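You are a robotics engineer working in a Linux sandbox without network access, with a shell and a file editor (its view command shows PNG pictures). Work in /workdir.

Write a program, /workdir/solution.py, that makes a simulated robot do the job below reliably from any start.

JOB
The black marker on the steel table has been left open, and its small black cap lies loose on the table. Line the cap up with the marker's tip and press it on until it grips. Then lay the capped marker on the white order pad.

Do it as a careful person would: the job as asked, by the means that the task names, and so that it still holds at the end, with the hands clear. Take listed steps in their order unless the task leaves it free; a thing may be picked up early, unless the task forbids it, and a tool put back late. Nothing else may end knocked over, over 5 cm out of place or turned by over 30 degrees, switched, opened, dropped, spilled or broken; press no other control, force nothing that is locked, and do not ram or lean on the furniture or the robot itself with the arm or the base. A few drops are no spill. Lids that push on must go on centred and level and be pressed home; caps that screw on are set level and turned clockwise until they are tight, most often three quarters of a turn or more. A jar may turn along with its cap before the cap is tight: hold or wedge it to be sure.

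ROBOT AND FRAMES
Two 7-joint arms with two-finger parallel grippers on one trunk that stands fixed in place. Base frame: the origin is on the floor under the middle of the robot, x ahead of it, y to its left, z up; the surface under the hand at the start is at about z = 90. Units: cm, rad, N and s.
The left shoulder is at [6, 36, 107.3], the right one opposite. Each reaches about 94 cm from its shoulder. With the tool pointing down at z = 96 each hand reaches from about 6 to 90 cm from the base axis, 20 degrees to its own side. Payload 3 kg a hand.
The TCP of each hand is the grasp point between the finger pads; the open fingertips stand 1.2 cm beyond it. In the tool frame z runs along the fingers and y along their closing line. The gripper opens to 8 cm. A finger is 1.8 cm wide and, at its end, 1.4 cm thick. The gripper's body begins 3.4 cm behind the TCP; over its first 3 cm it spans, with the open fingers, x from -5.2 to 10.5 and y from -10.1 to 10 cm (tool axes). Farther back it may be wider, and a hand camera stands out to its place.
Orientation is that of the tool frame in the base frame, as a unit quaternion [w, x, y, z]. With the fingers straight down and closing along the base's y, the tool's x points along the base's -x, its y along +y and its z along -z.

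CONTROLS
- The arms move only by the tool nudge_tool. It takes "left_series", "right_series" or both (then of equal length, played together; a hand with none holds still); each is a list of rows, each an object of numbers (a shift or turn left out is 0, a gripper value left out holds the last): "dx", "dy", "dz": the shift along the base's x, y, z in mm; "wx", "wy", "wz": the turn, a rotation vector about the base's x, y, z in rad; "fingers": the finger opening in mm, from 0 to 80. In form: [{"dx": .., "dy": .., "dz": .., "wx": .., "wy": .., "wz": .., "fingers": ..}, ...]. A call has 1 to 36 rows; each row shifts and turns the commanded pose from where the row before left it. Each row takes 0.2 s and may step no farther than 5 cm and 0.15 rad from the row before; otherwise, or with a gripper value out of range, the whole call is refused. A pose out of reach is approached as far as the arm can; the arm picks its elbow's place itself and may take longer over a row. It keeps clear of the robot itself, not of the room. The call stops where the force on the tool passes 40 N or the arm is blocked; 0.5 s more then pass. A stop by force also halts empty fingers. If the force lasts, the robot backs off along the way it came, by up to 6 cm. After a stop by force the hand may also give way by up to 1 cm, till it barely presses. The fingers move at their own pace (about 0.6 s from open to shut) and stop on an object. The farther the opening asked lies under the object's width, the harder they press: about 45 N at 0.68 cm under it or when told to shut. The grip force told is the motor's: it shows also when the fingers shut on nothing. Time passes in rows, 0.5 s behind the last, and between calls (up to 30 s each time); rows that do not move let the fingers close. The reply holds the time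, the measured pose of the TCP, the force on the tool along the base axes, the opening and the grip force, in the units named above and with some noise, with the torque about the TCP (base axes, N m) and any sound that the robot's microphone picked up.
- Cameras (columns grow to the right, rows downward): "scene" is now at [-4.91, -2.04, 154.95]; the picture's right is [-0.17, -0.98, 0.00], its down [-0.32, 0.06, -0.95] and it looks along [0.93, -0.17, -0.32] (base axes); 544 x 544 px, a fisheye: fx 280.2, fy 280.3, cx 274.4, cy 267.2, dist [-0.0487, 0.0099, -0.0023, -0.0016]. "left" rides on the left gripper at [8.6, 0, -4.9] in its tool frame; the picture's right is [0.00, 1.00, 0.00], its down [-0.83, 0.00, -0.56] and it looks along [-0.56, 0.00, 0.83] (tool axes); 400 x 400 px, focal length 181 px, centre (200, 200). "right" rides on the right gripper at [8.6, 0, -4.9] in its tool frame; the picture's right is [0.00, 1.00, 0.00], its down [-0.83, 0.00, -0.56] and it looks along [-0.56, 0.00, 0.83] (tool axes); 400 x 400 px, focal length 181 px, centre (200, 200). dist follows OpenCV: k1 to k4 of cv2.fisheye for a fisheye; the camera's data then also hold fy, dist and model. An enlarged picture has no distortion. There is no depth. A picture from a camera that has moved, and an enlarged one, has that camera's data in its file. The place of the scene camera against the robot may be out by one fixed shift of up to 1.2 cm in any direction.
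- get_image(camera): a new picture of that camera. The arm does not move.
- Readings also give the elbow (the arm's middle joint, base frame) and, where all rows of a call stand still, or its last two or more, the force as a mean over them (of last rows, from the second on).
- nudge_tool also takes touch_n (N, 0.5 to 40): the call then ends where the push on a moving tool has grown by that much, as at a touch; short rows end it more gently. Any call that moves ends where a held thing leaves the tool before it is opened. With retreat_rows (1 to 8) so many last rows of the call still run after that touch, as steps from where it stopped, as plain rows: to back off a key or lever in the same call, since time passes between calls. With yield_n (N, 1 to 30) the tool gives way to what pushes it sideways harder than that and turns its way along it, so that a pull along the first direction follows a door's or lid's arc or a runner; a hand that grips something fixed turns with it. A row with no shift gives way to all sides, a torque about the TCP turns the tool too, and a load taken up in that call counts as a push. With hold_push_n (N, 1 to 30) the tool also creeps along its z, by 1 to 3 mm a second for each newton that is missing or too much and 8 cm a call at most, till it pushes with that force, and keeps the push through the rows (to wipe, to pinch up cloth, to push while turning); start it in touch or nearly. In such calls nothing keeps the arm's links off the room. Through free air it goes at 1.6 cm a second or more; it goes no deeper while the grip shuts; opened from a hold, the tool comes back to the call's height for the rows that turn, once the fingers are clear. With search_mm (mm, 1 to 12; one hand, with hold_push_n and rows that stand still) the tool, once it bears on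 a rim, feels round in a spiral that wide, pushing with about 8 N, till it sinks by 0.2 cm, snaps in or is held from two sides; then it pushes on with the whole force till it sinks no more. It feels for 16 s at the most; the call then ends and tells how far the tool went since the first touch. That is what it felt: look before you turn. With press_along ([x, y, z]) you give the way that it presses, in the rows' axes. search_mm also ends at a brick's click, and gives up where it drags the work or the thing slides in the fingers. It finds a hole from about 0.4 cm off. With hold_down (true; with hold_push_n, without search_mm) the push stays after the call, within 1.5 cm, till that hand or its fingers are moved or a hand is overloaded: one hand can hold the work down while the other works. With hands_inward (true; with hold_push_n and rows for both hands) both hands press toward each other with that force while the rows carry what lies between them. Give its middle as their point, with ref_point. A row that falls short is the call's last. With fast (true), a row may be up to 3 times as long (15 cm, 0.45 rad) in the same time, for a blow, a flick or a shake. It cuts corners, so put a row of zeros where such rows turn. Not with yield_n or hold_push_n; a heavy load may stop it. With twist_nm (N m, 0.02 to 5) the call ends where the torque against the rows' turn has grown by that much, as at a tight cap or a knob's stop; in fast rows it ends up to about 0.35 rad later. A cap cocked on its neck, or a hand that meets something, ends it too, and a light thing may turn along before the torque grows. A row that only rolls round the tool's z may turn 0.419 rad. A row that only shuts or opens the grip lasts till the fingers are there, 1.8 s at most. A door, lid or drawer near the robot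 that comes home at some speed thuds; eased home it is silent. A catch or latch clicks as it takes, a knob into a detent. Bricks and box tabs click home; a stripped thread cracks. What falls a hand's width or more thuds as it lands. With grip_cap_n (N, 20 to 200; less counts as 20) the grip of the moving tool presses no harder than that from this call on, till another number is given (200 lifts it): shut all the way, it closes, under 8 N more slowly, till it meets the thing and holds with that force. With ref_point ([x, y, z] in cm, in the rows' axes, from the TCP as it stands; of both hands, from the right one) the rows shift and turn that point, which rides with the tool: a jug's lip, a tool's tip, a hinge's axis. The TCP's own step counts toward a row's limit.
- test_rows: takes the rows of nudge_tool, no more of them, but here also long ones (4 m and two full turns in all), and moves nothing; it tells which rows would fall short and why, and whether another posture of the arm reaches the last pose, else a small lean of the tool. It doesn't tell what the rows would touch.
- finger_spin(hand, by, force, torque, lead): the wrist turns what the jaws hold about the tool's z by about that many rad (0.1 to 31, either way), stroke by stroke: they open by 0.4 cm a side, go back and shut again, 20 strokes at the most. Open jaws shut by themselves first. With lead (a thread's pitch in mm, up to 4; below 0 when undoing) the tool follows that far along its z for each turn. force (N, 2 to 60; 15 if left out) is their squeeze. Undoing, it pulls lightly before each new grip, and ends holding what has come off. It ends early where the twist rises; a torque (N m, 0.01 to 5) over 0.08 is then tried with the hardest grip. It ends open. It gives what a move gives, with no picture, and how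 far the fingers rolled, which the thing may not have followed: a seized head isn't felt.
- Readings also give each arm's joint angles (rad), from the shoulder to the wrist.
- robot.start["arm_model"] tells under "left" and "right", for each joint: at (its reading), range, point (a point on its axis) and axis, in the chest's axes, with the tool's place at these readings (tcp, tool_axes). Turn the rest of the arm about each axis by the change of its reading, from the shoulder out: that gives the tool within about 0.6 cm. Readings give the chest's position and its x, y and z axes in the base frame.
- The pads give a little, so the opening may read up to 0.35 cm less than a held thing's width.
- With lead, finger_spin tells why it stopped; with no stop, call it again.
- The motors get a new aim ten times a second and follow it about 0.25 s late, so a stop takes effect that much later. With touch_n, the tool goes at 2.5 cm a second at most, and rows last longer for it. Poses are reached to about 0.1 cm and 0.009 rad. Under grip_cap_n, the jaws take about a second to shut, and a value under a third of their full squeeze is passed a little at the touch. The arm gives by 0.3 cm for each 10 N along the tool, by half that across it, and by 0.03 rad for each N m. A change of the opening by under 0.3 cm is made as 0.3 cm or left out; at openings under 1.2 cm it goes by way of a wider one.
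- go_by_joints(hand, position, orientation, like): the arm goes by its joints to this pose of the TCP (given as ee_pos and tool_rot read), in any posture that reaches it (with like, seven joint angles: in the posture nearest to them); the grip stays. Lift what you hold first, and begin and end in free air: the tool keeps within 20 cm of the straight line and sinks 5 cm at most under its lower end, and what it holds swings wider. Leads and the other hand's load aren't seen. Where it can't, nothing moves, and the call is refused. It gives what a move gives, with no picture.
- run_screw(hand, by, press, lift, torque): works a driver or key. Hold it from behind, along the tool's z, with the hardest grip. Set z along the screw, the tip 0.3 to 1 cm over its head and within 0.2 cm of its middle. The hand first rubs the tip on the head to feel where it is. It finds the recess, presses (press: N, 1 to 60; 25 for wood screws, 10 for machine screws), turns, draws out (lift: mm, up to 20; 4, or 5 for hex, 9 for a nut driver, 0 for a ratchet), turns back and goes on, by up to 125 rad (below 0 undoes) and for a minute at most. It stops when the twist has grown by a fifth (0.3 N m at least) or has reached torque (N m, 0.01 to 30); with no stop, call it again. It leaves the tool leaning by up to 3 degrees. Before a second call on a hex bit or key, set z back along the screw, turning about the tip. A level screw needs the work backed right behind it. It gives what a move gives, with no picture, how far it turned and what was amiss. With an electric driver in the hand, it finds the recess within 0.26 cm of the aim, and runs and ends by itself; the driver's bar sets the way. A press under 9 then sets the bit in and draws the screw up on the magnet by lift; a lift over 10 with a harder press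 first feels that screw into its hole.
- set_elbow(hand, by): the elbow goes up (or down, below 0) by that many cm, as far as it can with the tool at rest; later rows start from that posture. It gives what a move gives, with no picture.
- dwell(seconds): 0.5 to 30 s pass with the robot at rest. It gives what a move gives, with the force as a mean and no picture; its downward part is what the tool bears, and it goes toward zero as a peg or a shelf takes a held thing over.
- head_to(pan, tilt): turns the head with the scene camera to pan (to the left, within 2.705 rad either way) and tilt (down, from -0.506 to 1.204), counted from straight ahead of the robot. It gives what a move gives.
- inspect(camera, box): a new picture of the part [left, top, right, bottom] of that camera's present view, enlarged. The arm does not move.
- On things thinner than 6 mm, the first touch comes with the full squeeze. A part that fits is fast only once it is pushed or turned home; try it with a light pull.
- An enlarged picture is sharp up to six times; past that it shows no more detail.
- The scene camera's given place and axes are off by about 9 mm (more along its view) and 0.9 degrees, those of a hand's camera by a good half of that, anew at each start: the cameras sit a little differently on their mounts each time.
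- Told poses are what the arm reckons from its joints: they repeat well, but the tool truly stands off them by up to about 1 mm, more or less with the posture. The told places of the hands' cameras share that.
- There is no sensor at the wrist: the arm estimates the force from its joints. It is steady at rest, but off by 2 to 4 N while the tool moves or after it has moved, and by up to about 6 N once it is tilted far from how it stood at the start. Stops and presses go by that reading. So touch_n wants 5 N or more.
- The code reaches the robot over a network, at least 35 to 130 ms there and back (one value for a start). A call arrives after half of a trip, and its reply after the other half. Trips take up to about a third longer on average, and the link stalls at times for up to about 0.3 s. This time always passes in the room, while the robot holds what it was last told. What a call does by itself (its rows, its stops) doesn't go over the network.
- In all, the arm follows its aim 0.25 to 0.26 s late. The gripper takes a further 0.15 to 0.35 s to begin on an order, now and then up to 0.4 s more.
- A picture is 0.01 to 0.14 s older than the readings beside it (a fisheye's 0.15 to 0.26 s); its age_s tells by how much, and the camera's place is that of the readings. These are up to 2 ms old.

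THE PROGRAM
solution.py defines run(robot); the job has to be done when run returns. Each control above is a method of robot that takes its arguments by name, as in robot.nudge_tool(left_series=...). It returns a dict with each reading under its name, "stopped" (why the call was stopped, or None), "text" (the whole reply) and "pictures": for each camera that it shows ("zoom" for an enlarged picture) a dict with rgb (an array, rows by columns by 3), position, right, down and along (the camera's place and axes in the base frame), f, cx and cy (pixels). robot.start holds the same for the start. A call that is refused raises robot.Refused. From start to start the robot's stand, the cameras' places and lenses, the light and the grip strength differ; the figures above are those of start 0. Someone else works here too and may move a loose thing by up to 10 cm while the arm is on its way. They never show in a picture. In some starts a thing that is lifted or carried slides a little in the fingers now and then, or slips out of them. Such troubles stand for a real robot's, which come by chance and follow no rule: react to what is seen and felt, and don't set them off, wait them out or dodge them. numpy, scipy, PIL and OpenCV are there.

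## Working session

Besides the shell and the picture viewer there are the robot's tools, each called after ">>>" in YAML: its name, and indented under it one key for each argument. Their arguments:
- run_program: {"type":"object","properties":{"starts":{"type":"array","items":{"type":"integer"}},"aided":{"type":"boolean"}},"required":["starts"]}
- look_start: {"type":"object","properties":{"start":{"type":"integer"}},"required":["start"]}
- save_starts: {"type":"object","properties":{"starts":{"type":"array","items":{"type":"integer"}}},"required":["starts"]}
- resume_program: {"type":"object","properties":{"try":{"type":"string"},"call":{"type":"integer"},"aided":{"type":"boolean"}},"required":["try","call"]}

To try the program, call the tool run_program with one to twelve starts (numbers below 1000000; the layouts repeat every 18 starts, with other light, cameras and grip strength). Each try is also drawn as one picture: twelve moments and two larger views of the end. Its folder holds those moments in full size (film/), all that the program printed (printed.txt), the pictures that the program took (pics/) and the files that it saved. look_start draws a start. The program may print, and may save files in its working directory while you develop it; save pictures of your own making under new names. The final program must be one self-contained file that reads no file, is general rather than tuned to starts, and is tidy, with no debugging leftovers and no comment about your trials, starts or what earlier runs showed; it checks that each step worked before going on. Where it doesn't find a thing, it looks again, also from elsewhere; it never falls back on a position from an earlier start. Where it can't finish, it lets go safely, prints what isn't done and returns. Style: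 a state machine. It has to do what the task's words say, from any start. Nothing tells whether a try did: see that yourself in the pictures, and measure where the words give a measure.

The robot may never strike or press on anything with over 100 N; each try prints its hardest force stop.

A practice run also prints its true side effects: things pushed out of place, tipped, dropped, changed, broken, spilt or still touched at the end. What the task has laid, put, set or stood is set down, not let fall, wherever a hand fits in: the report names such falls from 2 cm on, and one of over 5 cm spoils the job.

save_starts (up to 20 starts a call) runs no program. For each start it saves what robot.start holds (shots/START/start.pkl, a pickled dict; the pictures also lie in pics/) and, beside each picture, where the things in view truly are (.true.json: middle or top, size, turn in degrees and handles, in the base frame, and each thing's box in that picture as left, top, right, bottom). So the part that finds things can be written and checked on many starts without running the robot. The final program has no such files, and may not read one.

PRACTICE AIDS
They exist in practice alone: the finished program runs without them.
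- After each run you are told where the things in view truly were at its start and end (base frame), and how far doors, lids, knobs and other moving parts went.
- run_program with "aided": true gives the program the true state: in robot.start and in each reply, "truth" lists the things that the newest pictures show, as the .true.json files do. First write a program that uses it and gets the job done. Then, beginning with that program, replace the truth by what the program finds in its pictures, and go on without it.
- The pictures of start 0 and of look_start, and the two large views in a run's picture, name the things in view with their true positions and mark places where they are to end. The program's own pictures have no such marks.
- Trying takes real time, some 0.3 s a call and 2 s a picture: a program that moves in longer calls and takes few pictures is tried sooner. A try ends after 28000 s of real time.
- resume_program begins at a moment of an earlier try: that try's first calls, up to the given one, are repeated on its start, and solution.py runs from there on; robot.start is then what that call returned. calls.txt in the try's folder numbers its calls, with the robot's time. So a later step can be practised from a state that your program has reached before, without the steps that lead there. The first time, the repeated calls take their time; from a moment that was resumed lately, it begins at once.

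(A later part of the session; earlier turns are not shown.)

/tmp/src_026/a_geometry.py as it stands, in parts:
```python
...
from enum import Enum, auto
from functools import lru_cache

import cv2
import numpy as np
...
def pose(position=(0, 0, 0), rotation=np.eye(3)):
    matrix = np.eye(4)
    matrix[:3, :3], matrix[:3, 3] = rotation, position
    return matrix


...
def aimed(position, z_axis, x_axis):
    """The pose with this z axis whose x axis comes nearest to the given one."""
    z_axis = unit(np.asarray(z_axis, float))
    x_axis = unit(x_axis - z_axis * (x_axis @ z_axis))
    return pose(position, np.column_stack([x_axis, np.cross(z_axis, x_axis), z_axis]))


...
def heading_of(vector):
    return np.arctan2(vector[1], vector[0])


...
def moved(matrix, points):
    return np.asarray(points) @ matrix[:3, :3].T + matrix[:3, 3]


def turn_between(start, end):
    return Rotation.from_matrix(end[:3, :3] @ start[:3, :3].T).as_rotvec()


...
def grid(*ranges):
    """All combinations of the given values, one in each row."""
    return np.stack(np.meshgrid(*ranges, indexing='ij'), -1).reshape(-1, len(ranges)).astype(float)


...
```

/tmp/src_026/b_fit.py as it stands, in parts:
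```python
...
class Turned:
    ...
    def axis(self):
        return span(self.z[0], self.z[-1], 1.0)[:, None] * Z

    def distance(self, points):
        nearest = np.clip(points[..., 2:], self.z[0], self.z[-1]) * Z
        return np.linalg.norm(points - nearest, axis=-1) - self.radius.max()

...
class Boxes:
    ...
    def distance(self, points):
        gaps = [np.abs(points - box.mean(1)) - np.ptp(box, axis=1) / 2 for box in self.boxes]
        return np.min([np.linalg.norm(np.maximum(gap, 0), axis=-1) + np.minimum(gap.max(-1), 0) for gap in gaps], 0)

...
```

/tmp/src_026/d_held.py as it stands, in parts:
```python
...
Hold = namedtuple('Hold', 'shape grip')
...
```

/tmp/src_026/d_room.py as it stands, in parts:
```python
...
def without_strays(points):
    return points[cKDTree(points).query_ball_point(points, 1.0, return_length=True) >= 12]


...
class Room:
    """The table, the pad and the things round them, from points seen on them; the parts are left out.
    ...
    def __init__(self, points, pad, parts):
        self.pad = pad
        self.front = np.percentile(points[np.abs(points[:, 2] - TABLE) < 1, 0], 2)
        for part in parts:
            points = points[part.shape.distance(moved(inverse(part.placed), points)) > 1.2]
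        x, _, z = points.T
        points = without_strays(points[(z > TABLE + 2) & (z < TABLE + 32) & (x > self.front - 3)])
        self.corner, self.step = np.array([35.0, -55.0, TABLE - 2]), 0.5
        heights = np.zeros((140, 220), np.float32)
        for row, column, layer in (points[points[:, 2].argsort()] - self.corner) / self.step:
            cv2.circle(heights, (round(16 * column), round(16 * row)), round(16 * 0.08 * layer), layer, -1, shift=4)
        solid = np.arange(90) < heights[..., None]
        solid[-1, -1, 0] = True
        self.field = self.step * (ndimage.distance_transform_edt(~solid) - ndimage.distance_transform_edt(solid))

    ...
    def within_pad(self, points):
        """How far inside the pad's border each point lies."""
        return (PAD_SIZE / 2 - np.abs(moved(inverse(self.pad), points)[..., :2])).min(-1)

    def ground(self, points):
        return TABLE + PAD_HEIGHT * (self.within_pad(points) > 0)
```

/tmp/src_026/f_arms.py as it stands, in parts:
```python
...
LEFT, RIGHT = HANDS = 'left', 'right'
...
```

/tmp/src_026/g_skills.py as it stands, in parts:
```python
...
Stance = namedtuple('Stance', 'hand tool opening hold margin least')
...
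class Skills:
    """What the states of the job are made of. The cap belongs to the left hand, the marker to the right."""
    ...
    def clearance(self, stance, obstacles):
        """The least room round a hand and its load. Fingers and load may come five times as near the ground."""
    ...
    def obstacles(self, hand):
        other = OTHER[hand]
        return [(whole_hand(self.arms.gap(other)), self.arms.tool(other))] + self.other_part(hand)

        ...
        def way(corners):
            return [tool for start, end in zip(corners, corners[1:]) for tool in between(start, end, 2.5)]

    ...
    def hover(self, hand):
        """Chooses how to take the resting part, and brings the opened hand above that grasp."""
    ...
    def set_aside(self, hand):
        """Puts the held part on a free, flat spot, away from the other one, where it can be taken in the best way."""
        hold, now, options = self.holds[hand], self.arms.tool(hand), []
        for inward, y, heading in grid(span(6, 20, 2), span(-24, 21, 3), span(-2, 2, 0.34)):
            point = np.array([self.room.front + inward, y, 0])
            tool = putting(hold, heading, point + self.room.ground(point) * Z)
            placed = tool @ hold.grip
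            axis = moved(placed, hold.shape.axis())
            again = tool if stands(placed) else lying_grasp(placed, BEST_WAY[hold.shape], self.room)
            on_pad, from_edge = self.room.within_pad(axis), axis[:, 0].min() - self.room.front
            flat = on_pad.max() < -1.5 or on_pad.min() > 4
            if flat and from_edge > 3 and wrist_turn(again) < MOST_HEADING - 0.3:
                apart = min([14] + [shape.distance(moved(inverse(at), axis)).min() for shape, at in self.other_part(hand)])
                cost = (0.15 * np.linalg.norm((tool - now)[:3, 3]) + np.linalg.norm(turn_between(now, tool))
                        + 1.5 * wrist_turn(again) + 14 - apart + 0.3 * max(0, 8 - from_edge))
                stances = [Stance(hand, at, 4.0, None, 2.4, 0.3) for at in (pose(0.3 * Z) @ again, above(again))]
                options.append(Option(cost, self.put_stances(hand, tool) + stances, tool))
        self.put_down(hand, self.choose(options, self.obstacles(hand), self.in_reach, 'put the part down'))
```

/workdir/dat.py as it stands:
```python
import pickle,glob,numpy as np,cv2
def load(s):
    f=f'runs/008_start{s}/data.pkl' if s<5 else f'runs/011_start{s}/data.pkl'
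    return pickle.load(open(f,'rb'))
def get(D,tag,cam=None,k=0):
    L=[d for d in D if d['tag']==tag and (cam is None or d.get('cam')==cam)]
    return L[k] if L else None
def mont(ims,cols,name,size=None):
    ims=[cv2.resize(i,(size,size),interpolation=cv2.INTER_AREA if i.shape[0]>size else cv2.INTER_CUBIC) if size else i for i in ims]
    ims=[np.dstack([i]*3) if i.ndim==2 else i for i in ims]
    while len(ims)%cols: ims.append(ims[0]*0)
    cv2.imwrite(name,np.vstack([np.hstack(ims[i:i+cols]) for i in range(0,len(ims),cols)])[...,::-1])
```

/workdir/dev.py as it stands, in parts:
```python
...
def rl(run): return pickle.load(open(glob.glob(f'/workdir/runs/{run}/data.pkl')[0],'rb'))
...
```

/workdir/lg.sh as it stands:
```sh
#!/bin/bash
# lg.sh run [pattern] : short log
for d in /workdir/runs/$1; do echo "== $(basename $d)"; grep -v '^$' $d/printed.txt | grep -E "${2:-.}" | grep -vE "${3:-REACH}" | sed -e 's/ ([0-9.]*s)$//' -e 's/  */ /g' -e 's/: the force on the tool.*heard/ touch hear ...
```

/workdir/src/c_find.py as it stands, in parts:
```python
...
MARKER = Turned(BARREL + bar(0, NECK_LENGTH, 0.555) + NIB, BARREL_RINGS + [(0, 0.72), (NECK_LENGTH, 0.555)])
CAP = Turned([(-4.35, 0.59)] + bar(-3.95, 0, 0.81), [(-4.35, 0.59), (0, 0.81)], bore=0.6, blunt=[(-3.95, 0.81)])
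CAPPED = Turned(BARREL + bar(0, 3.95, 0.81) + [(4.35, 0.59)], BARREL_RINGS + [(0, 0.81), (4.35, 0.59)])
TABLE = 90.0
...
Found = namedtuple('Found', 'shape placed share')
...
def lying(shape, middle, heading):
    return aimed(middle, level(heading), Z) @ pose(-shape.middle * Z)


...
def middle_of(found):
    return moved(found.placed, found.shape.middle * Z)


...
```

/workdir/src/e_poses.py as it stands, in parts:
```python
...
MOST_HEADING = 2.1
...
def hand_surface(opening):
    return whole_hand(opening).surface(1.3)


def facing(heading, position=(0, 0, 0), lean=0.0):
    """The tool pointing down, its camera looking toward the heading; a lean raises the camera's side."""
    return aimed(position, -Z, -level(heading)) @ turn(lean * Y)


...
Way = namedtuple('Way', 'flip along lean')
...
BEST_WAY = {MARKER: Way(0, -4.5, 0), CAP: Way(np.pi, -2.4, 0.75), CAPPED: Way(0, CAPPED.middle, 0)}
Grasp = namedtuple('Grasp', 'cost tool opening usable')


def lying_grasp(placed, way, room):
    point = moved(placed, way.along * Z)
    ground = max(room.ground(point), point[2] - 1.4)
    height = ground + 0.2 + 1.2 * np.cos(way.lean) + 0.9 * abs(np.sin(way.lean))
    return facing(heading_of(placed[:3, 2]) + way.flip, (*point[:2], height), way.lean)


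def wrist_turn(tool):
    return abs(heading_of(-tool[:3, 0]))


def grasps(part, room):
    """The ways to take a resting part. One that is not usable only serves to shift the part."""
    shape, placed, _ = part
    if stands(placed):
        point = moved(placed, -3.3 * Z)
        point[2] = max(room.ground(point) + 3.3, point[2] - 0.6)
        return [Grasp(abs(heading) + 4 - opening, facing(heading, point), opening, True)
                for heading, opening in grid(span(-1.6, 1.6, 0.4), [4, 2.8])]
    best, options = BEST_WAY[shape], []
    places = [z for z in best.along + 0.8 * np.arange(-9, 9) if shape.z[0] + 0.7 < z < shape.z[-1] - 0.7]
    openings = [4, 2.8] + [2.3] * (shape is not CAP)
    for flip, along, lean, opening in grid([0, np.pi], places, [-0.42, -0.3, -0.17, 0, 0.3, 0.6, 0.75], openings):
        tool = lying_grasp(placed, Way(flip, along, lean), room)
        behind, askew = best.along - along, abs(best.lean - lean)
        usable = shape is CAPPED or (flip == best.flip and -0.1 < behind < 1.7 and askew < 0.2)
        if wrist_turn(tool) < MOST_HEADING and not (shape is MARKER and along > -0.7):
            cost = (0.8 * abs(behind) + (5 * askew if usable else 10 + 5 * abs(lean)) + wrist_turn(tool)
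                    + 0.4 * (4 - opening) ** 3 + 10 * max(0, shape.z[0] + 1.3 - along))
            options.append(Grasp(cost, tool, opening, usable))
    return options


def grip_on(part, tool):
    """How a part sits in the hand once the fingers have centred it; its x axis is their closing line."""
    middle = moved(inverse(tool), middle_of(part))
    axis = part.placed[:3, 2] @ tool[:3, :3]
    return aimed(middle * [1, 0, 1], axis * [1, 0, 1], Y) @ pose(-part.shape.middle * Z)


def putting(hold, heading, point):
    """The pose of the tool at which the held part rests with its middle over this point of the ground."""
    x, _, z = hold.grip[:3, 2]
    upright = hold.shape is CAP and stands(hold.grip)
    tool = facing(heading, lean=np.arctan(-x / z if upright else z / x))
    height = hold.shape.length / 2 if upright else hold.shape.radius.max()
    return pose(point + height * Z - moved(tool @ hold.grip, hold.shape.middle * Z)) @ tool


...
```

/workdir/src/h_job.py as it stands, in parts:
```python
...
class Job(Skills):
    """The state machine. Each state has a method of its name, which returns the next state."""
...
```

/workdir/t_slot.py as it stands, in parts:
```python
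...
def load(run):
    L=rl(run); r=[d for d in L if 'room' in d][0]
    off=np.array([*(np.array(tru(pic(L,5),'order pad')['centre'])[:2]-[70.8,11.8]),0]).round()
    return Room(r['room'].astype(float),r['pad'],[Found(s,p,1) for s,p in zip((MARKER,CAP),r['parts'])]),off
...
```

View /tmp/a.png

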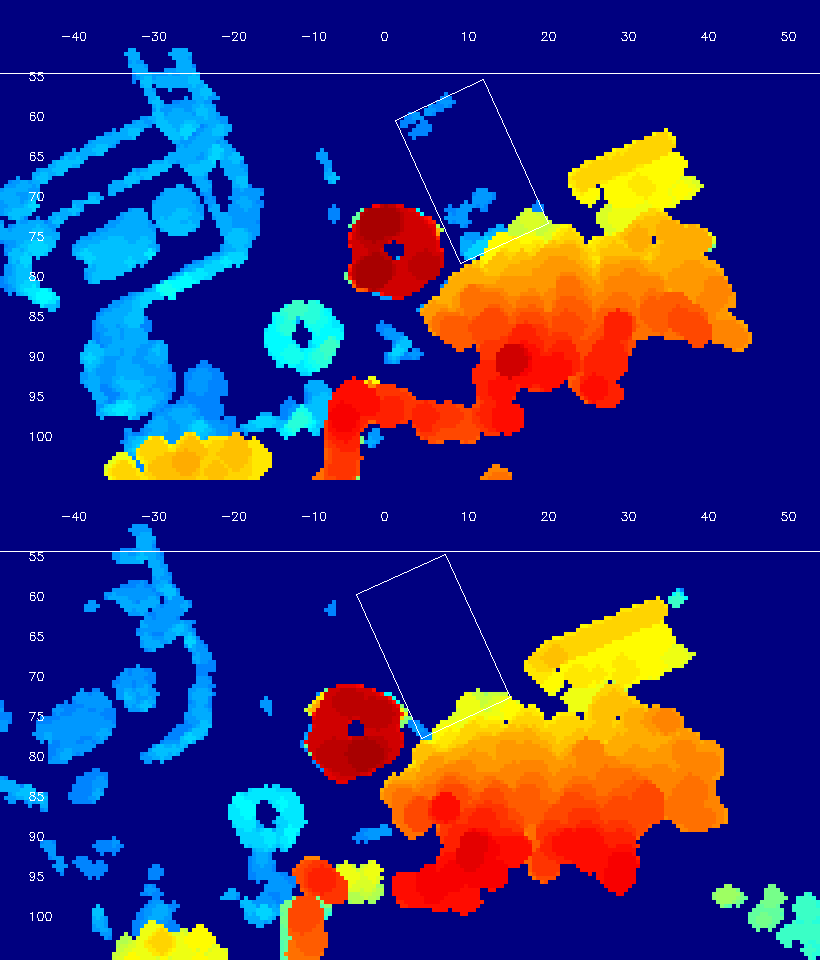

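View /workdir/start0/pics/000_scene.png

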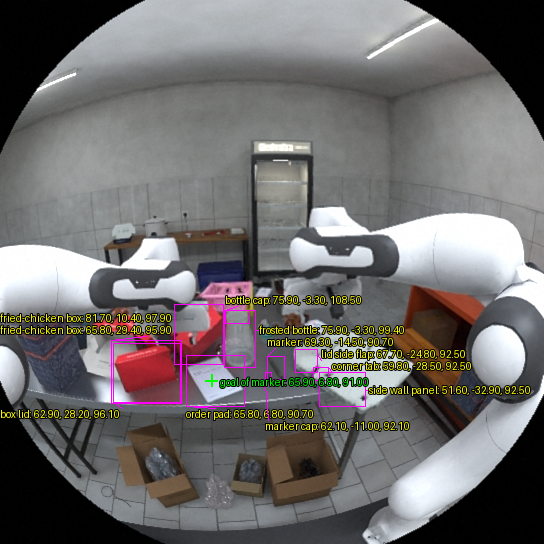

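```bash
cd /workdir && W=260 ./lg.sh '027_start122' 'REACH|^[A-Z]' 'zzz' | cut -c1-230 | awk '{k=$0; sub(/^ \[[0-9]+ #[0-9]+\]/,"",k); if(k!=p) print; p=k}' | head -40; for r in 123 126 127; do W=260 ./lg.sh "027_start$r" 'REACH' 'zzz' | wc -l; done; cat kin.py | head -60
```

```text
== 027_start122
DROPPED from [ 60.7 4.56 103.83] [([63.8, -1.6, 90.9], 90)]
LINE_UP: the part has slipped out of the left hand
 [133 #148] call REACH left_seriesleft hand would fall short: row 1, 2, 3 (row 1: the arm would meet the other arm; short by 3.1 cm and 0.244 rad; another posture of the arm reaches th
TAKE_CAP: there is no room to take the part with the left hand
 [133 #152] call REACH left_seriesleft hand would fall short: row 1, 2, 3 (row 1: the arm would meet the other arm; short by 3.1 cm and 0.244 rad; another posture of the arm reaches th
TAKE_CAP: there is no room to take the part with the left hand
 [133 #156] call REACH left_seriesleft hand would fall short: row 1, 2, 3 (row 1: the arm would meet the other arm; short by 3.1 cm and 0.244 rad; another posture of the arm reaches th
TAKE_CAP: there is no room to take the part with the left hand
 [235 #239] call REACH left_seriesleft hand would fall short: row 4 (row 4: the arm is stretched; short by 4.7 cm and 0.209 rad; no clear posture reaches the last pose from here; it do
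 [235 #240] call REACH left_seriesleft hand would fall short: row 4 (row 4: the arm is stretched; short by 2.3 cm and 0.14 rad; no clear posture reaches the last pose from here; it doe
 [235 #242] call REACH left_seriesleft hand would fall short: row 15, 16, 17, 18 (row 15: the arm is stretched; short by 0.7 cm and 0.052 rad; another posture of the arm reaches the la
 [235 #244] call REACH left_seriesleft hand would fall short: row 14, 15, 16, 17, 18, 19 (row 14: the arm is stretched; short by 0.8 cm and 0.052 rad; another posture of the arm reache
TAKE_CAP: there is no room to put the part down
 [285 #299] call REACH left_seriesleft hand would fall short: row 7 (row 7: joint 2, 7 at its end (1 is at the shoulder); short by 1.3 cm and 0.209 rad; another posture of the arm reac
 [285 #300] call REACH left_seriesleft hand would fall short: row 7 (row 7: joint 2, 7 at its end (1 is at the shoulder); short by 1.1 cm and 0.192 rad; another posture of the arm reac
 [285 #301] call REACH left_seriesleft hand would fall short: row 7 (row 7: joint 2, 7 at its end (1 is at the shoulder); short by 0.8 cm and 0.157 rad; another posture of the arm reac
 [285 #302] call REACH left_seriesleft hand would fall short: row 7 (row 7: joint 2, 7 at its end (1 is at the shoulder); short by 0.6 cm and 0.14 rad; another posture of the arm reach
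 [285 #303] call REACH left_seriesleft hand would fall short: row 7 (row 7: joint 2, 7 at its end (1 is at the shoulder); short by 1.7 cm and 0.227 rad; another posture of the arm reac
 [285 #306] call REACH left_seriesleft hand would fall short: row 7 (row 7: joint 2, 7 at its end (1 is at the shoulder); short by 1.2 cm and 0.175 rad; another posture of the arm reac
 [285 #307] call REACH left_seriesleft hand would fall short: row 7 (row 7: joint 2, 7 at its end (1 is at the shoulder); short by 1.0 cm and 0.157 rad; another posture of the arm reac
 [285 #308] call REACH left_seriesleft hand would fall short: row 7 (row 7: joint 2, 7 at its end (1 is at the shoulder); short by 0.8 cm and 0.14 rad; another posture of the arm reach
 [285 #309] call REACH left_seriesleft hand would fall short: row 7 (row 7: joint 2, 7 at its end (1 is at the shoulder); short by 0.5 cm and 0.105 rad; another posture of the arm reac
 [285 #310] call REACH left_seriesleft hand would fall short: row 7 (row 7: joint 2, 7 at its end (1 is at the shoulder); short by 1.6 cm and 0.192 rad; no clear posture reaches the la
 [285 #311] call REACH left_seriesleft hand would fall short: row 7 (row 7: joint 2, 7 at its end (1 is at the shoulder); short by 1.3 cm and 0.175 rad; no clear posture reaches the la
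DROPPED from [ 59.38 4.99 108.26] [([60.8, 5.2, 91.4], 90)]
LINE_UP: the part has slipped out of the left hand
 [305 #329] call REACH left_seriesleft hand would fall short: row 5, 6, 7 (row 5: joint 5, 6 at its end (1 is at the shoulder); short by 1.1 cm and 0.297 rad; another posture of the ar
 [305 #330] call REACH left_seriesleft hand would fall short: row 4, 5, 6, 7 (row 4: joint 5, 6 at its end (1 is at the shoulder); short by 0.5 cm and 0.07 rad; another posture of the 
 [305 #331] call REACH left_seriesleft hand would fall short: row 4, 5, 6, 7 (row 4: joint 5, 6 at its end (1 is at the shoulder); short by 1.3 cm and 0.14 rad; another posture of the 
 [305 #332] call REACH left_seriesleft hand would fall short: row 5, 6, 7 (row 5: joint 5, 6 at its end (1 is at the shoulder); short by 1.6 cm and 0.279 rad; another posture of the ar
 [305 #333] call REACH left_seriesleft hand would fall short: row 4, 5, 6, 7 (row 4: joint 5, 6 at its end (1 is at the shoulder); short by 0.5 cm and 0.052 rad; another posture of the
 [305 #334] call REACH left_seriesleft hand would fall short: row 4, 5, 6, 7 (row 4: joint 5, 6 at its end (1 is at the shoulder); short by 2.3 cm and 0.192 rad; another posture of the
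 [305 #335] call REACH left_seriesleft hand would fall short: row 4, 5, 6, 7 (row 4: joint 5, 6 at its end (1 is at the shoulder); short by 1.4 cm and 0.14 rad; another posture of the 
 [305 #336] call REACH left_seriesleft hand would fall short: row 5, 6, 7 (row 5: joint 5, 6 at its end (1 is at the shoulder); short by 2.2 cm and 0.279 rad; another posture of the ar
 [305 #337] call REACH left_seriesleft hand would fall short: row 4, 5, 6, 7 (row 4: joint 5, 6 at its end (1 is at the shoulder); short by 0.6 cm and 0.052 rad; another posture of the
 [305 #338] call REACH left_seriesleft hand would fall short: row 4, 5, 6, 7 (row 4: joint 5, 6 at its end (1 is at the shoulder); short by 2.3 cm and 0.192 rad; another posture of the
 [305 #339] call REACH left_seriesleft hand would fall short: row 4, 5, 6, 7 (row 4: joint 5, 6 at its end (1 is at the shoulder); short by 1.6 cm and 0.14 rad; another posture of the 
 [305 #340] call REACH left_seriesleft hand would fall short: row 4, 5, 6, 7 (row 4: joint 5, 6 at its end (1 is at the shoulder); short by 2.6 cm and 0.192 rad; another posture of the
TAKE_CAP: there is no room to look from above
772
15
134
import numpy as np, pickle
from scipy.spatial.transform import Rotation as Rot
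def q2R(q): return Rot.from_quat([q[1],q[2],q[3],q[0]]).as_matrix()
class Arm:
    def __init__(s,m):
        s.at=np.array(m['at']);s.rng=np.array(m['range']);s.pt=np.array(m['point'])+[0,0,107.3];s.ax=np.array(m['axis']);s.ax/=np.linalg.norm(s.ax,axis=1)[:,None]
        s.tcp=np.array(m['tcp'])+[0,0,107.3];s.R=np.array(m['tool_axes']).T
    def fk(s,q):
        R=np.eye(3);t=np.zeros(3);P=[];A=[]
        for i in range(7):
            P.append(R@s.pt[i]+t);A.append(R@s.ax[i])
            r=Rot.from_rotvec(s.ax[i]*(q[i]-s.at[i])).as_matrix()
            t=R@(s.pt[i]-r@s.pt[i])+t;R=R@r
        return R@s.tcp+t,R@s.R,np.array(P),np.array(A)
    def ik(s,q,p,R,n=40):
        q=np.array(q,float)
        p0,R0,_,_=s.fk(q);w=Rot.from_matrix(R@R0.T).as_rotvec()
        for k in range(n+15):
            a=min(1,(k+1)/n)
            pt=p0+a*(p-p0);Rt=Rot.from_rotvec(a*w).as_matrix()@R0
            for _ in range(2):
                x,Rx,P,A=s.fk(q)
                J=np.vstack([np.cross(A,x-P).T/30,A.T]);e=np.r_[(pt-x)/30,Rot.from_matrix(Rt@Rx.T).as_rotvec()]
                q=np.clip(q+J.T@np.linalg.solve(J@J.T+1e-3*np.eye(6),e),s.rng[:,0],s.rng[:,1])
        x,Rx,P,A=s.fk(q)
        return q,np.linalg.norm(x-p),Rot.from_matrix(R@Rx.T).magnitude(),P
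def frame(z,x):
    z=np.array(z,float);z/=np.linalg.norm(z);x=np.array(x,float);x-=z*(x@z);x/=np.linalg.norm(x);return np.c_[x,np.cross(z,x),z]
if __name__=='__main__':
    np.set_printoptions(precision=2,suppress=True,linewidth=200)
    for i in range(0,18,3):
        s=pickle.load(open(f'shots/{i}/start.pkl','rb'))
        for h in ('left','right'):
            p=s['pictures'][h];R=q2R(s[h+'_tool_rot'])
            print(i,h,R.T@(p['position']-s[h+'_ee_pos']),R.T@p['along']*100,R.T@p['right']*100,p['f'],p['cx'],p['cy'])
        p=s['pictures']['scene'];print('   ',p['f'],p['cx'],p['cy'])
    s=pickle.load(open('shots/0/start.pkl','rb'))
    L=Arm(s['arm_model']['left']);Rr=Arm(s['arm_model']['right'])
    for az in (90,60,45,120):
      for el in (0,25,45):
        a,e=np.radians(az),np.radians(el)
        d=np.array([np.cos(a)*np.cos(e),np.sin(a)*np.cos(e),np.sin(e)])
        up=np.array([0,0,1.])-d*d[2];up/=np.linalg.norm(up)
        tip=np.array([59,-8,104.])
        q,ep,er,P=Rr.ik(Rr.at,tip-8*d,frame(-up,-d));print(az,el,'R',q,round(ep,2),round(er,2),P[3],P[5])
        for name,x in (('up',up),('down',-up),('near',np.cross(up,d)),('far',-np.cross(up,d))):
            q,ep,er,P=L.ik(L.at,tip+2*d,frame(-d,x));print('      L',name,q,round(ep,2),round(er,2),P[3],P[5])
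```

```bash
cd /workdir && for r in 122 123 124 125 126 127; do echo == $r; grep -h 'REACH' runs/027_start$r/printed.txt | sed -E 's/.*#([0-9]+)\] call REACH (left|right).*\(row [0-9]+: ([^;]*);.*/\2 \3/' | sort | uniq -c | sort -rn | head -8; done; grep -c . runs/027_start122/calls.txt; sed -n '148,150p;329,330p' runs/027_start122/calls.txt | cut -c1-400; W=200 ./lg.sh 027_start122 'travel|route' | sed -n 8,40p
```

```text
== 122
     36 left joint 5, 6 at its end (1 is at the shoulder)
     32 left the arm is stretched
     12 left the arm would meet the other arm
     11 left joint 2, 7 at its end (1 is at the shoulder)
      4 left joint 7 at its end (1 is at the shoulder)
      4 left joint 1, 7 at its end (1 is at the shoulder)
      4 left joint 1 at its end (1 is at the shoulder)
== 123
    771 left the arm is stretched
== 124
     30 left the arm is stretched
      1 left the arm would meet the other arm
== 125
      2 left the arm is stretched
== 126
     12 left the arm is stretched
      1 left joint 7 at its end (1 is at the shoulder)
      1 left joint 2, 5 at its end (1 is at the shoulder)
== 127
    121 left the arm is stretched
     12 left the arm would meet the other arm
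836
148 133.2 s test_rows
149 133.3 s test_rows
150 133.4 s test_rows
329 304.8 s test_rows
330 304.9 s test_rows
 [70 #73] travel right [67.12 -9.86 96.9 ] r[ 0. 0. 13.]
 [73 #77] travel right [ 65.85 -9.26 114. ] r[0. 0. 0.]
 [80 #84] travel right [ 59.56 -11.82 97.03] r[ 1. -10. 12.]
 [82 #89] travel right [ 59.35 -11.81 97.03] r[ 1. -10. 12.]
 [94 #107] travel right [ 60.68 -10.42 99.78] r[ 27. -27. 87.]
 [107 #118] travel right [ 65.19 -20.45 98. ] r[0. 0. 0.]
 [110 #121] travel left [ 56.71 4.55 114. ] r[0. 0. 0.]
 [120 #133] travel right [ 65.19 -26.45 100. ] r[0. 0. 0.]
 [122 #136] travel left [ 74.85 12.66 110.37] r[ 0. 0. -14.]
 [122 #143] choose route left [[75.0, 13.0, 110.0], [75.0, 13.0, 113.0], [58.0, -3.0, 113.0], [58.0, -3.0, 99.0]] clear 2.5 ends [2.81 2.47]
 [133 #146] travel left [57.98 -3.18 99.5 ] r[ 0. 0. 115.]
 [139 #161] travel left [ 46. 33. 120.] r[0. 0. 0.]
 [144 #169] travel right [ 59.92 -13.09 95.52] r[ 6. -8. 76.]
 [155 #175] travel right [ 46. -33. 120.] r[0. 0. 0.]
 [219 #221] travel left [ 60.51 -1.65 114. ] r[0. 0. 0.]
 [235 #237] travel left [ 69.89 8.11 110.47] r[ 0. 0. -57.]
 [235 #245] choose route left [[70.0, 8.0, 110.0], [67.0, 8.0, 113.0], [66.0, -10.0, 113.0], [69.0, -10.0, 105.0]] clear 2.8 ends [2.81 3.01]
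 [244 #248] travel left [ 68.96 -9.67 104.7 ] r[ 0. 0. 29.]
 [250 #255] travel left [63.05 -5.29 97.16] r[ 17. -20. 82.]
 [252 #260] travel left [63.1 -4.82 97.16] r[ 16. -20. 75.]
 [254 #265] travel left [63.16 -4.76 97.16] r[ 16. -20. 75.]
 [260 #274] choose route left [[64.0, -2.0, 96.0], [61.0, -2.0, 101.0], [59.0, 13.0, 101.0], [62.0, 13.0, 98.0]] clear 0.8 ends [0.76 2.72]
 [268 #277] travel left [62.05 12.72 98. ] r[ 0. 0. 23.]
 [274 #282] travel right [ 59.32 -16.56 96.9 ] r[ 0. 0. 76.]
 [276 #288] travel right [ 59.04 -17. 96.9 ] r[ 0. 0. 77.]
 [278 #294] travel right [ 59.04 -16.99 96.9 ] r[ 0. 0. 77.]
 [288 #315] travel right [ 59.05 -11.78 103.96] r[ 19. -19. 88.]
 [288 #316] choose route left [[62.0, 13.0, 98.0], [58.0, 3.0, 108.0]] clear 0.3 ends [2.72 0.27]
 [299 #326] choose route right [[59.0, -12.0, 104.0], [59.0, -12.0, 104.0], [65.0, -20.0, 104.0], [65.0, -20.0, 98.0]] clear 1.3 ends [1.3 2.41]
 [305 #328] travel right [ 65.05 -20.02 98. ] r[0. 0. 0.]
 [313 #366] travel left [ 46. 33. 120.] r[0. 0. 0.]
 [313 #371] choose route right [[65.0, -20.0, 98.0], [67.0, -11.0, 95.0]] clear 0.9 ends [2.44 0.88]
 [317 #372] travel right [ 66.59 -11.27 95.36] r[-0. 0. 57.]
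```

```bash
cd /workdir && python - <<'E'
import pickle, numpy as np
s=pickle.load(open('shots/0/start.pkl','rb'))
print([k for k in s])
for h in ('left','right'): print(h, np.round(s['arm_model'][h]['range'],2).tolist(), s['arm_model'][h]['at'])
E
grep -h REACH runs/026_*/printed.txt runs/022_*/printed.txt 2>/dev/null| sed -E 's/.*#([0-9]+)\] call REACH (left|right).*\(row [0-9]+: ([^;]*);.*/\2 \3/' | sort | uniq -c | sort -rn | head
```

```text
['stopped', 'text', 't', 'left_ee_pos', 'left_tool_rot', 'left_contact_force', 'left_torque', 'left_finger_gap', 'left_grip_force', 'left_joint angles', 'left_elbow', 'right_ee_pos', 'right_tool_rot', 'right_contact_force', 'right_torque', 'right_finger_gap', 'right_grip_force', 'right_joint angles', 'right_elbow', 'chest position', 'chest axes', 'head pan, tilt', 'pictures', 'arm_model']
left [[-2.86, 2.86], [-1.73, 1.73], [-2.86, 2.86], [0.1, 3.04], [-2.86, 2.86], [-0.58, 3.12], [-3.65, 2.08]] [0.3166, -0.00454, 0.08221, 1.93627, -0.00035, 1.20969, 0.39794]
right [[-2.86, 2.86], [-1.73, 1.73], [-2.86, 2.86], [0.1, 3.04], [-2.86, 2.86], [-0.58, 3.12], [-3.65, 2.08]] [0.10838, -0.19862, 0.11048, 2.01167, 0.02217, 1.32785, 0.21118]
    181 left the arm would meet the other arm
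      6 right the arm is stretched
      1 left the arm is stretched
```

```bash
cd /workdir && cp -r src /tmp/src_027 && cat > t_plan.py <<'E'
"""Offline: can a cap lying anywhere be brought to a usable grip?"""
from dev import *
import sys, time
SH={LEFT:np.array([6,36,107.3]),RIGHT:np.array([6,-36,107.3])}
def reach_ok(hand,t):
    w=t[:3,3]-21.0*t[:3,2]; d=SH[hand]-w; a=d@t[:3,2]; r=np.sqrt(max(d@d-a*a,0))
    return np.hypot(a,r-8.8)<RMAX
RMAX=70.5
class FakeArms:
    def __init__(s):
        s.holds={}; s.t={}; s.g={LEFT:4.0,RIGHT:1.4}
    def tool(s,h): return s.t[h]
    def gap(s,h): return s.g[h]
    def held_pose(s,h): return s.t[h]@s.holds[h].grip
    def reaches(s,h,poses): return all(reach_ok(h,t) for t in poses)
    def set_fingers(s,h,o): s.g[h]=o
    def go(s,goals,**k): s.t.update(goals)
    move=go
def world(run):
    L=rl(run); r=[d for d in L if 'room' in d][0]
    return Room(r['room'].astype(float),r['pad'],[Found(s,p,1) for s,p in zip((MARKER,CAP),r['parts'])])
def trial(room,xy,heading,verbose=False):
    j=Job.__new__(Job); j.arms=FakeArms(); j.holds=j.arms.holds; j.room=room; j.resting={}; j.failed_grasps=[]; j.shapes={LEFT:[CAP],RIGHT:[MARKER]}
    mid=np.array([*xy,0.]); mid[2]=room.ground(mid)+0.81
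    j.resting[LEFT]=Found(CAP,lying(CAP,mid,heading),1.0)
    j.arms.t[LEFT]=facing(0,(xy[0]-4,xy[1],114)); j.arms.t[RIGHT]=facing(0,(room.front+11,-21,98))
    j.holds[RIGHT]=Hold(MARKER,aimed((-4.5,0,.6),-X,Y))
    for k in range(4):
        try:
            g=j.hover(LEFT)
            if verbose: print('grasp',g.cost,g.tool[:3,3],np.degrees(turn_between(facing(0),g.tool)).round(),g.opening,g.usable,j.clearance(Stance(LEFT,g.tool,g.opening,None,0,0),j.obstacles(LEFT)))
            if g.usable: return k+1
            j.holds[LEFT]=Hold(CAP,grip_on(j.resting.pop(LEFT),g.tool)); j.arms.t[LEFT]=pose(4*Z)@g.tool; j.arms.g[LEFT]=1.7
            j.set_aside(LEFT)
            p=j.resting[LEFT]; m=middle_of(p); m[2]=room.ground(m)+.81
            j.resting[LEFT]=Found(CAP,lying(CAP,m,heading_of(p.placed[:3,2])),1.0)
            if verbose: print('put',m,np.degrees(heading_of(p.placed[:3,2])))
        except Trouble as t:
            if verbose: print(t)
            return {'take':'T','put':'P','move':'M','wait':'W'}[str(t).split()[5]]+str(k)
    return 'L'
if __name__=='__main__':
    rng=np.random.default_rng(0); tot=Counter()
    for run in sys.argv[2:]:
        room=world(run); res=Counter(); bad=[]; t0=time.time()
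        for i in range(int(sys.argv[1])):
            while True:
                xy=np.array([room.front+7.5,room.pad[1,3]-5])+rng.normal(size=2)*[4,6]; h=rng.uniform(-np.pi,np.pi)
                ax=moved(lying(CAP,np.array([*xy,93.5]),h),CAP.axis())
                if xy[0]>room.front+.5 and room.distance(ax).min()>0: break
            r=trial(room,xy,h); res[r]+=1
            if not isinstance(r,int): bad.append(f'{r}({xy[0]:.1f},{xy[1]:.1f},{np.degrees(h):.0f})')
        print(run,dict(res),' '.join(bad[:8]),f'{time.time()-t0:.0f}s'); tot+=res
    print(dict(tot))
E
time python t_plan.py 20 027_start122 027_start123 027_start126 027_start127
```

```text
027_start122 {'P0': 13, 2: 1, 'T0': 4, 1: 2} P0(62.2,5.7,-165) P0(62.1,3.3,149) P0(56.6,2.8,-179) P0(58.8,3.2,15) P0(63.3,12.8,-170) T0(67.2,2.5,53) P0(65.3,7.1,179) P0(58.0,3.8,54) 27s
027_start123 {1: 4, 'T0': 8, 'P0': 7, 2: 1} T0(67.7,14.7,-49) T0(65.4,3.1,-0) T0(63.7,17.7,178) T0(69.4,7.9,103) P0(63.9,10.3,82) T0(58.4,16.9,-175) T0(67.7,4.2,165) P0(62.4,13.0,140) 20s
027_start126 {'P0': 15, 1: 3, 'T0': 2} P0(61.0,-2.9,-135) P0(62.0,3.2,19) P0(62.9,9.6,46) P0(65.7,10.1,19) P0(63.2,3.9,-164) P0(62.8,-0.5,119) P0(61.1,-3.1,-152) P0(59.5,1.6,131) 28s
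027_start127 {2: 8, 'P0': 9, 'T0': 1, 1: 2} P0(70.9,6.3,98) T0(73.1,-1.0,-65) P0(64.6,10.2,-110) P0(61.4,3.8,-148) P0(68.8,5.5,150) P0(66.5,3.3,-155) P0(60.6,13.9,-4) P0(61.5,-0.4,167) 39s
{'P0': 44, 2: 10, 'T0': 15, 1: 11}
real	1m57.485s
user	1m57.305s
sys	0m0.664s
```

```bash
cd /workdir && python - <<'E'
import re
def sub(f,a,b):
    s=open(f).read(); assert s.count(a)==1,(f,a,s.count(a)); open(f,'w').write(s.replace(a,b))
sub('src/d_room.py',"""        x, _, z = points.T
        points = without_strays(points[(z > TABLE + 2) & (z < TABLE + 32) & (x > self.front - 3)])
""","""        x, _, z = points.T
        lowest = TABLE + np.where(self.within_pad(points) > -0.5, 5, 2)  # The pad's ruled lines mislead the stereo.
        points = without_strays(points[(z > lowest) & (z < TABLE + 32) & (x > self.front - 3)])
""")
sub('src/e_poses.py',"""def lying_grasp(placed, way, room):
    point = moved(placed, way.along * Z)
    ground = max(room.ground(point), point[2] - 1.4)
    height = ground + 0.2 + 1.2 * np.cos(way.lean) + 0.9 * abs(np.sin(way.lean))
    return facing(heading_of(placed[:3, 2]) + way.flip, (*point[:2], height), way.lean)
""","""def least_height(lean):
    \"\"\"The height of the TCP at which the fingertips just clear the ground.\"\"\"
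    return 0.2 + 1.2 * np.cos(lean) + 0.9 * abs(np.sin(lean))


def lying_grasp(placed, way, room):
    point = moved(placed, way.along * Z)
    height = max(room.ground(point), point[2] - 1.4) + least_height(way.lean)
    return facing(heading_of(placed[:3, 2]) + way.flip, (*point[:2], height), way.lean)
""")
sub('src/e_poses.py',"""    for flip, along, lean, opening in grid([0, np.pi], places, [-0.42, -0.3, -0.17, 0, 0.3, 0.6, 0.75], openings):
        tool = lying_grasp(placed, Way(flip, along, lean), room)
        behind, askew = best.along - along, abs(best.lean - lean)
        usable = shape is CAPPED or (flip == best.flip and -0.1 < behind < 1.7 and askew < 0.2)
        if wrist_turn(tool) < MOST_HEADING and not (shape is MARKER and along > -0.7):
            cost = (0.8 * abs(behind) + (5 * askew if usable else 10 + 5 * abs(lean)) + wrist_turn(tool)
                    + 0.4 * (4 - opening) ** 3 + 10 * max(0, shape.z[0] + 1.3 - along))
            options.append(Grasp(cost, tool, opening, usable))
    return options
""","""    # The short cap may be taken askew at its middle: the closing fingers turn it.
    holds = [(along, 0) for along in places] + [(best.along, skew) for skew in SKEWS if shape is CAP]
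    for (along, skew), flip, lean, opening in product(holds, [0, np.pi], LEANS, openings):
        tool = lying_grasp(placed, Way(flip + skew, along, lean), room)
        behind, off_lean = best.along - along, abs(best.lean - lean)
        usable = shape is CAPPED or (flip == best.flip and -0.1 < behind < 1.7 and off_lean < 0.2 and abs(skew) < 0.6)
        if wrist_turn(tool) < MOST_HEADING and not (shape is MARKER and along > -0.7):
            cost = (0.8 * abs(behind) + (5 * off_lean if usable else 10 + 5 * abs(lean)) + wrist_turn(tool)
                    + 0.4 * (4 - opening) ** 3 + 10 * max(0, shape.z[0] + 1.3 - along) + 5 * abs(skew))
            options.append(Grasp(cost, tool, round(opening + 2.2 * abs(skew), 1), usable))
    return options
""")
sub('src/e_poses.py',"""Grasp = namedtuple('Grasp', 'cost tool opening usable')
""","""LEANS = [-0.42, -0.3, -0.17, 0, 0.3, 0.6, 0.75]
SKEWS = [-0.8, -0.55, -0.3, 0.3, 0.55, 0.8]
Grasp = namedtuple('Grasp', 'cost tool opening usable')
""")
sub('src/e_poses.py',"""    tool = facing(heading, lean=np.arctan(-x / z if upright else z / x))
    height = hold.shape.length / 2 if upright else hold.shape.radius.max()
    return pose(point + height * Z - moved(tool @ hold.grip, hold.shape.middle * Z)) @ tool
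""","""    lean = np.arctan(-x / z if upright else z / x)
    middle = moved(facing(heading, lean=lean) @ hold.grip, hold.shape.middle * Z)
    height = hold.shape.length / 2 if upright else hold.shape.radius.max()
    return facing(heading, point + max(height, least_height(lean) + middle[2]) * Z - middle, lean)
""")
sub('src/a_geometry.py',"from functools import lru_cache\n","from functools import lru_cache\nfrom itertools import product\n")
sub('src/g_skills.py',"on_pad.min() > 4","on_pad.min() > 1.5")
E
cat > t_plan2.py <<'E'
from t_plan import *
room=world(sys.argv[1]); x,y,h=map(float,sys.argv[2:5])
old=Skills.choose
def ch(s,options,obstacles,reachable,what):
    try: return old(s,options,obstacles,reachable,what)
    except NoRoom:
        if what.startswith('move'): raise
        def worst(st):
            P=hand_surface(st.opening); W=moved(st.tool,P); d=room.distance(W); k=d.argmin()
            return f'{s.clearance(st,obstacles):.1f}(room {d[k]:.1f}@{P[k].round()})'
        res=sorted([(min(s.clearance(st,obstacles)-st.least for st in o.stances),i) for i,o in enumerate(options)],reverse=True)
        print(len(options),'options')
        for c,i in res[:10]:
            o=options[i]; t=o.stances[0].tool
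            print(round(c,1),t[:3,3],np.degrees(turn_between(facing(0),t)).round(),reachable(o),[worst(st) for st in o.stances])
        raise
Skills.choose=ch
print(room.front,room.pad[:3,3]); print(trial(room,(x,y),np.radians(h),True))
E
(python t_plan.py 20 027_start122 027_start123 & python t_plan.py 20 027_start126 027_start127; wait)
```

```text
027_start122 {2: 10, 'P0': 6, 'T0': 2, 1: 2} P0(66.9,12.2,16) P0(58.8,3.2,15) T0(67.2,2.5,53) P0(58.0,3.8,54) P0(63.8,7.8,-68) P0(67.1,11.2,-39) T0(68.9,14.4,103) P0(56.5,8.9,-18) 40s
027_start123 {1: 6, 'T0': 6, 2: 7, 'P0': 1} T0(67.7,14.7,-49) T0(63.7,17.7,178) T0(69.4,7.9,103) T0(67.7,4.2,165) T0(62.9,3.3,-174) T0(58.3,15.3,-156) P0(64.8,7.2,-93) 29s
{2: 17, 'P0': 7, 'T0': 8, 1: 8}
027_start126 {2: 16, 'T0': 2, 1: 2} T0(67.0,-2.3,53) T0(68.7,9.6,103) 44s
027_start127 {1: 5, 'T0': 6, 2: 7, 'P0': 2} T0(72.9,14.6,-49) T0(70.5,2.9,-0) T0(68.8,17.6,178) T0(74.5,7.8,103) P0(68.5,12.6,-84) T0(68.1,3.2,-174) T0(63.5,15.2,-156) P0(69.9,7.1,-93) 31s
{2: 23, 'T0': 8, 1: 7, 'P0': 2}
```

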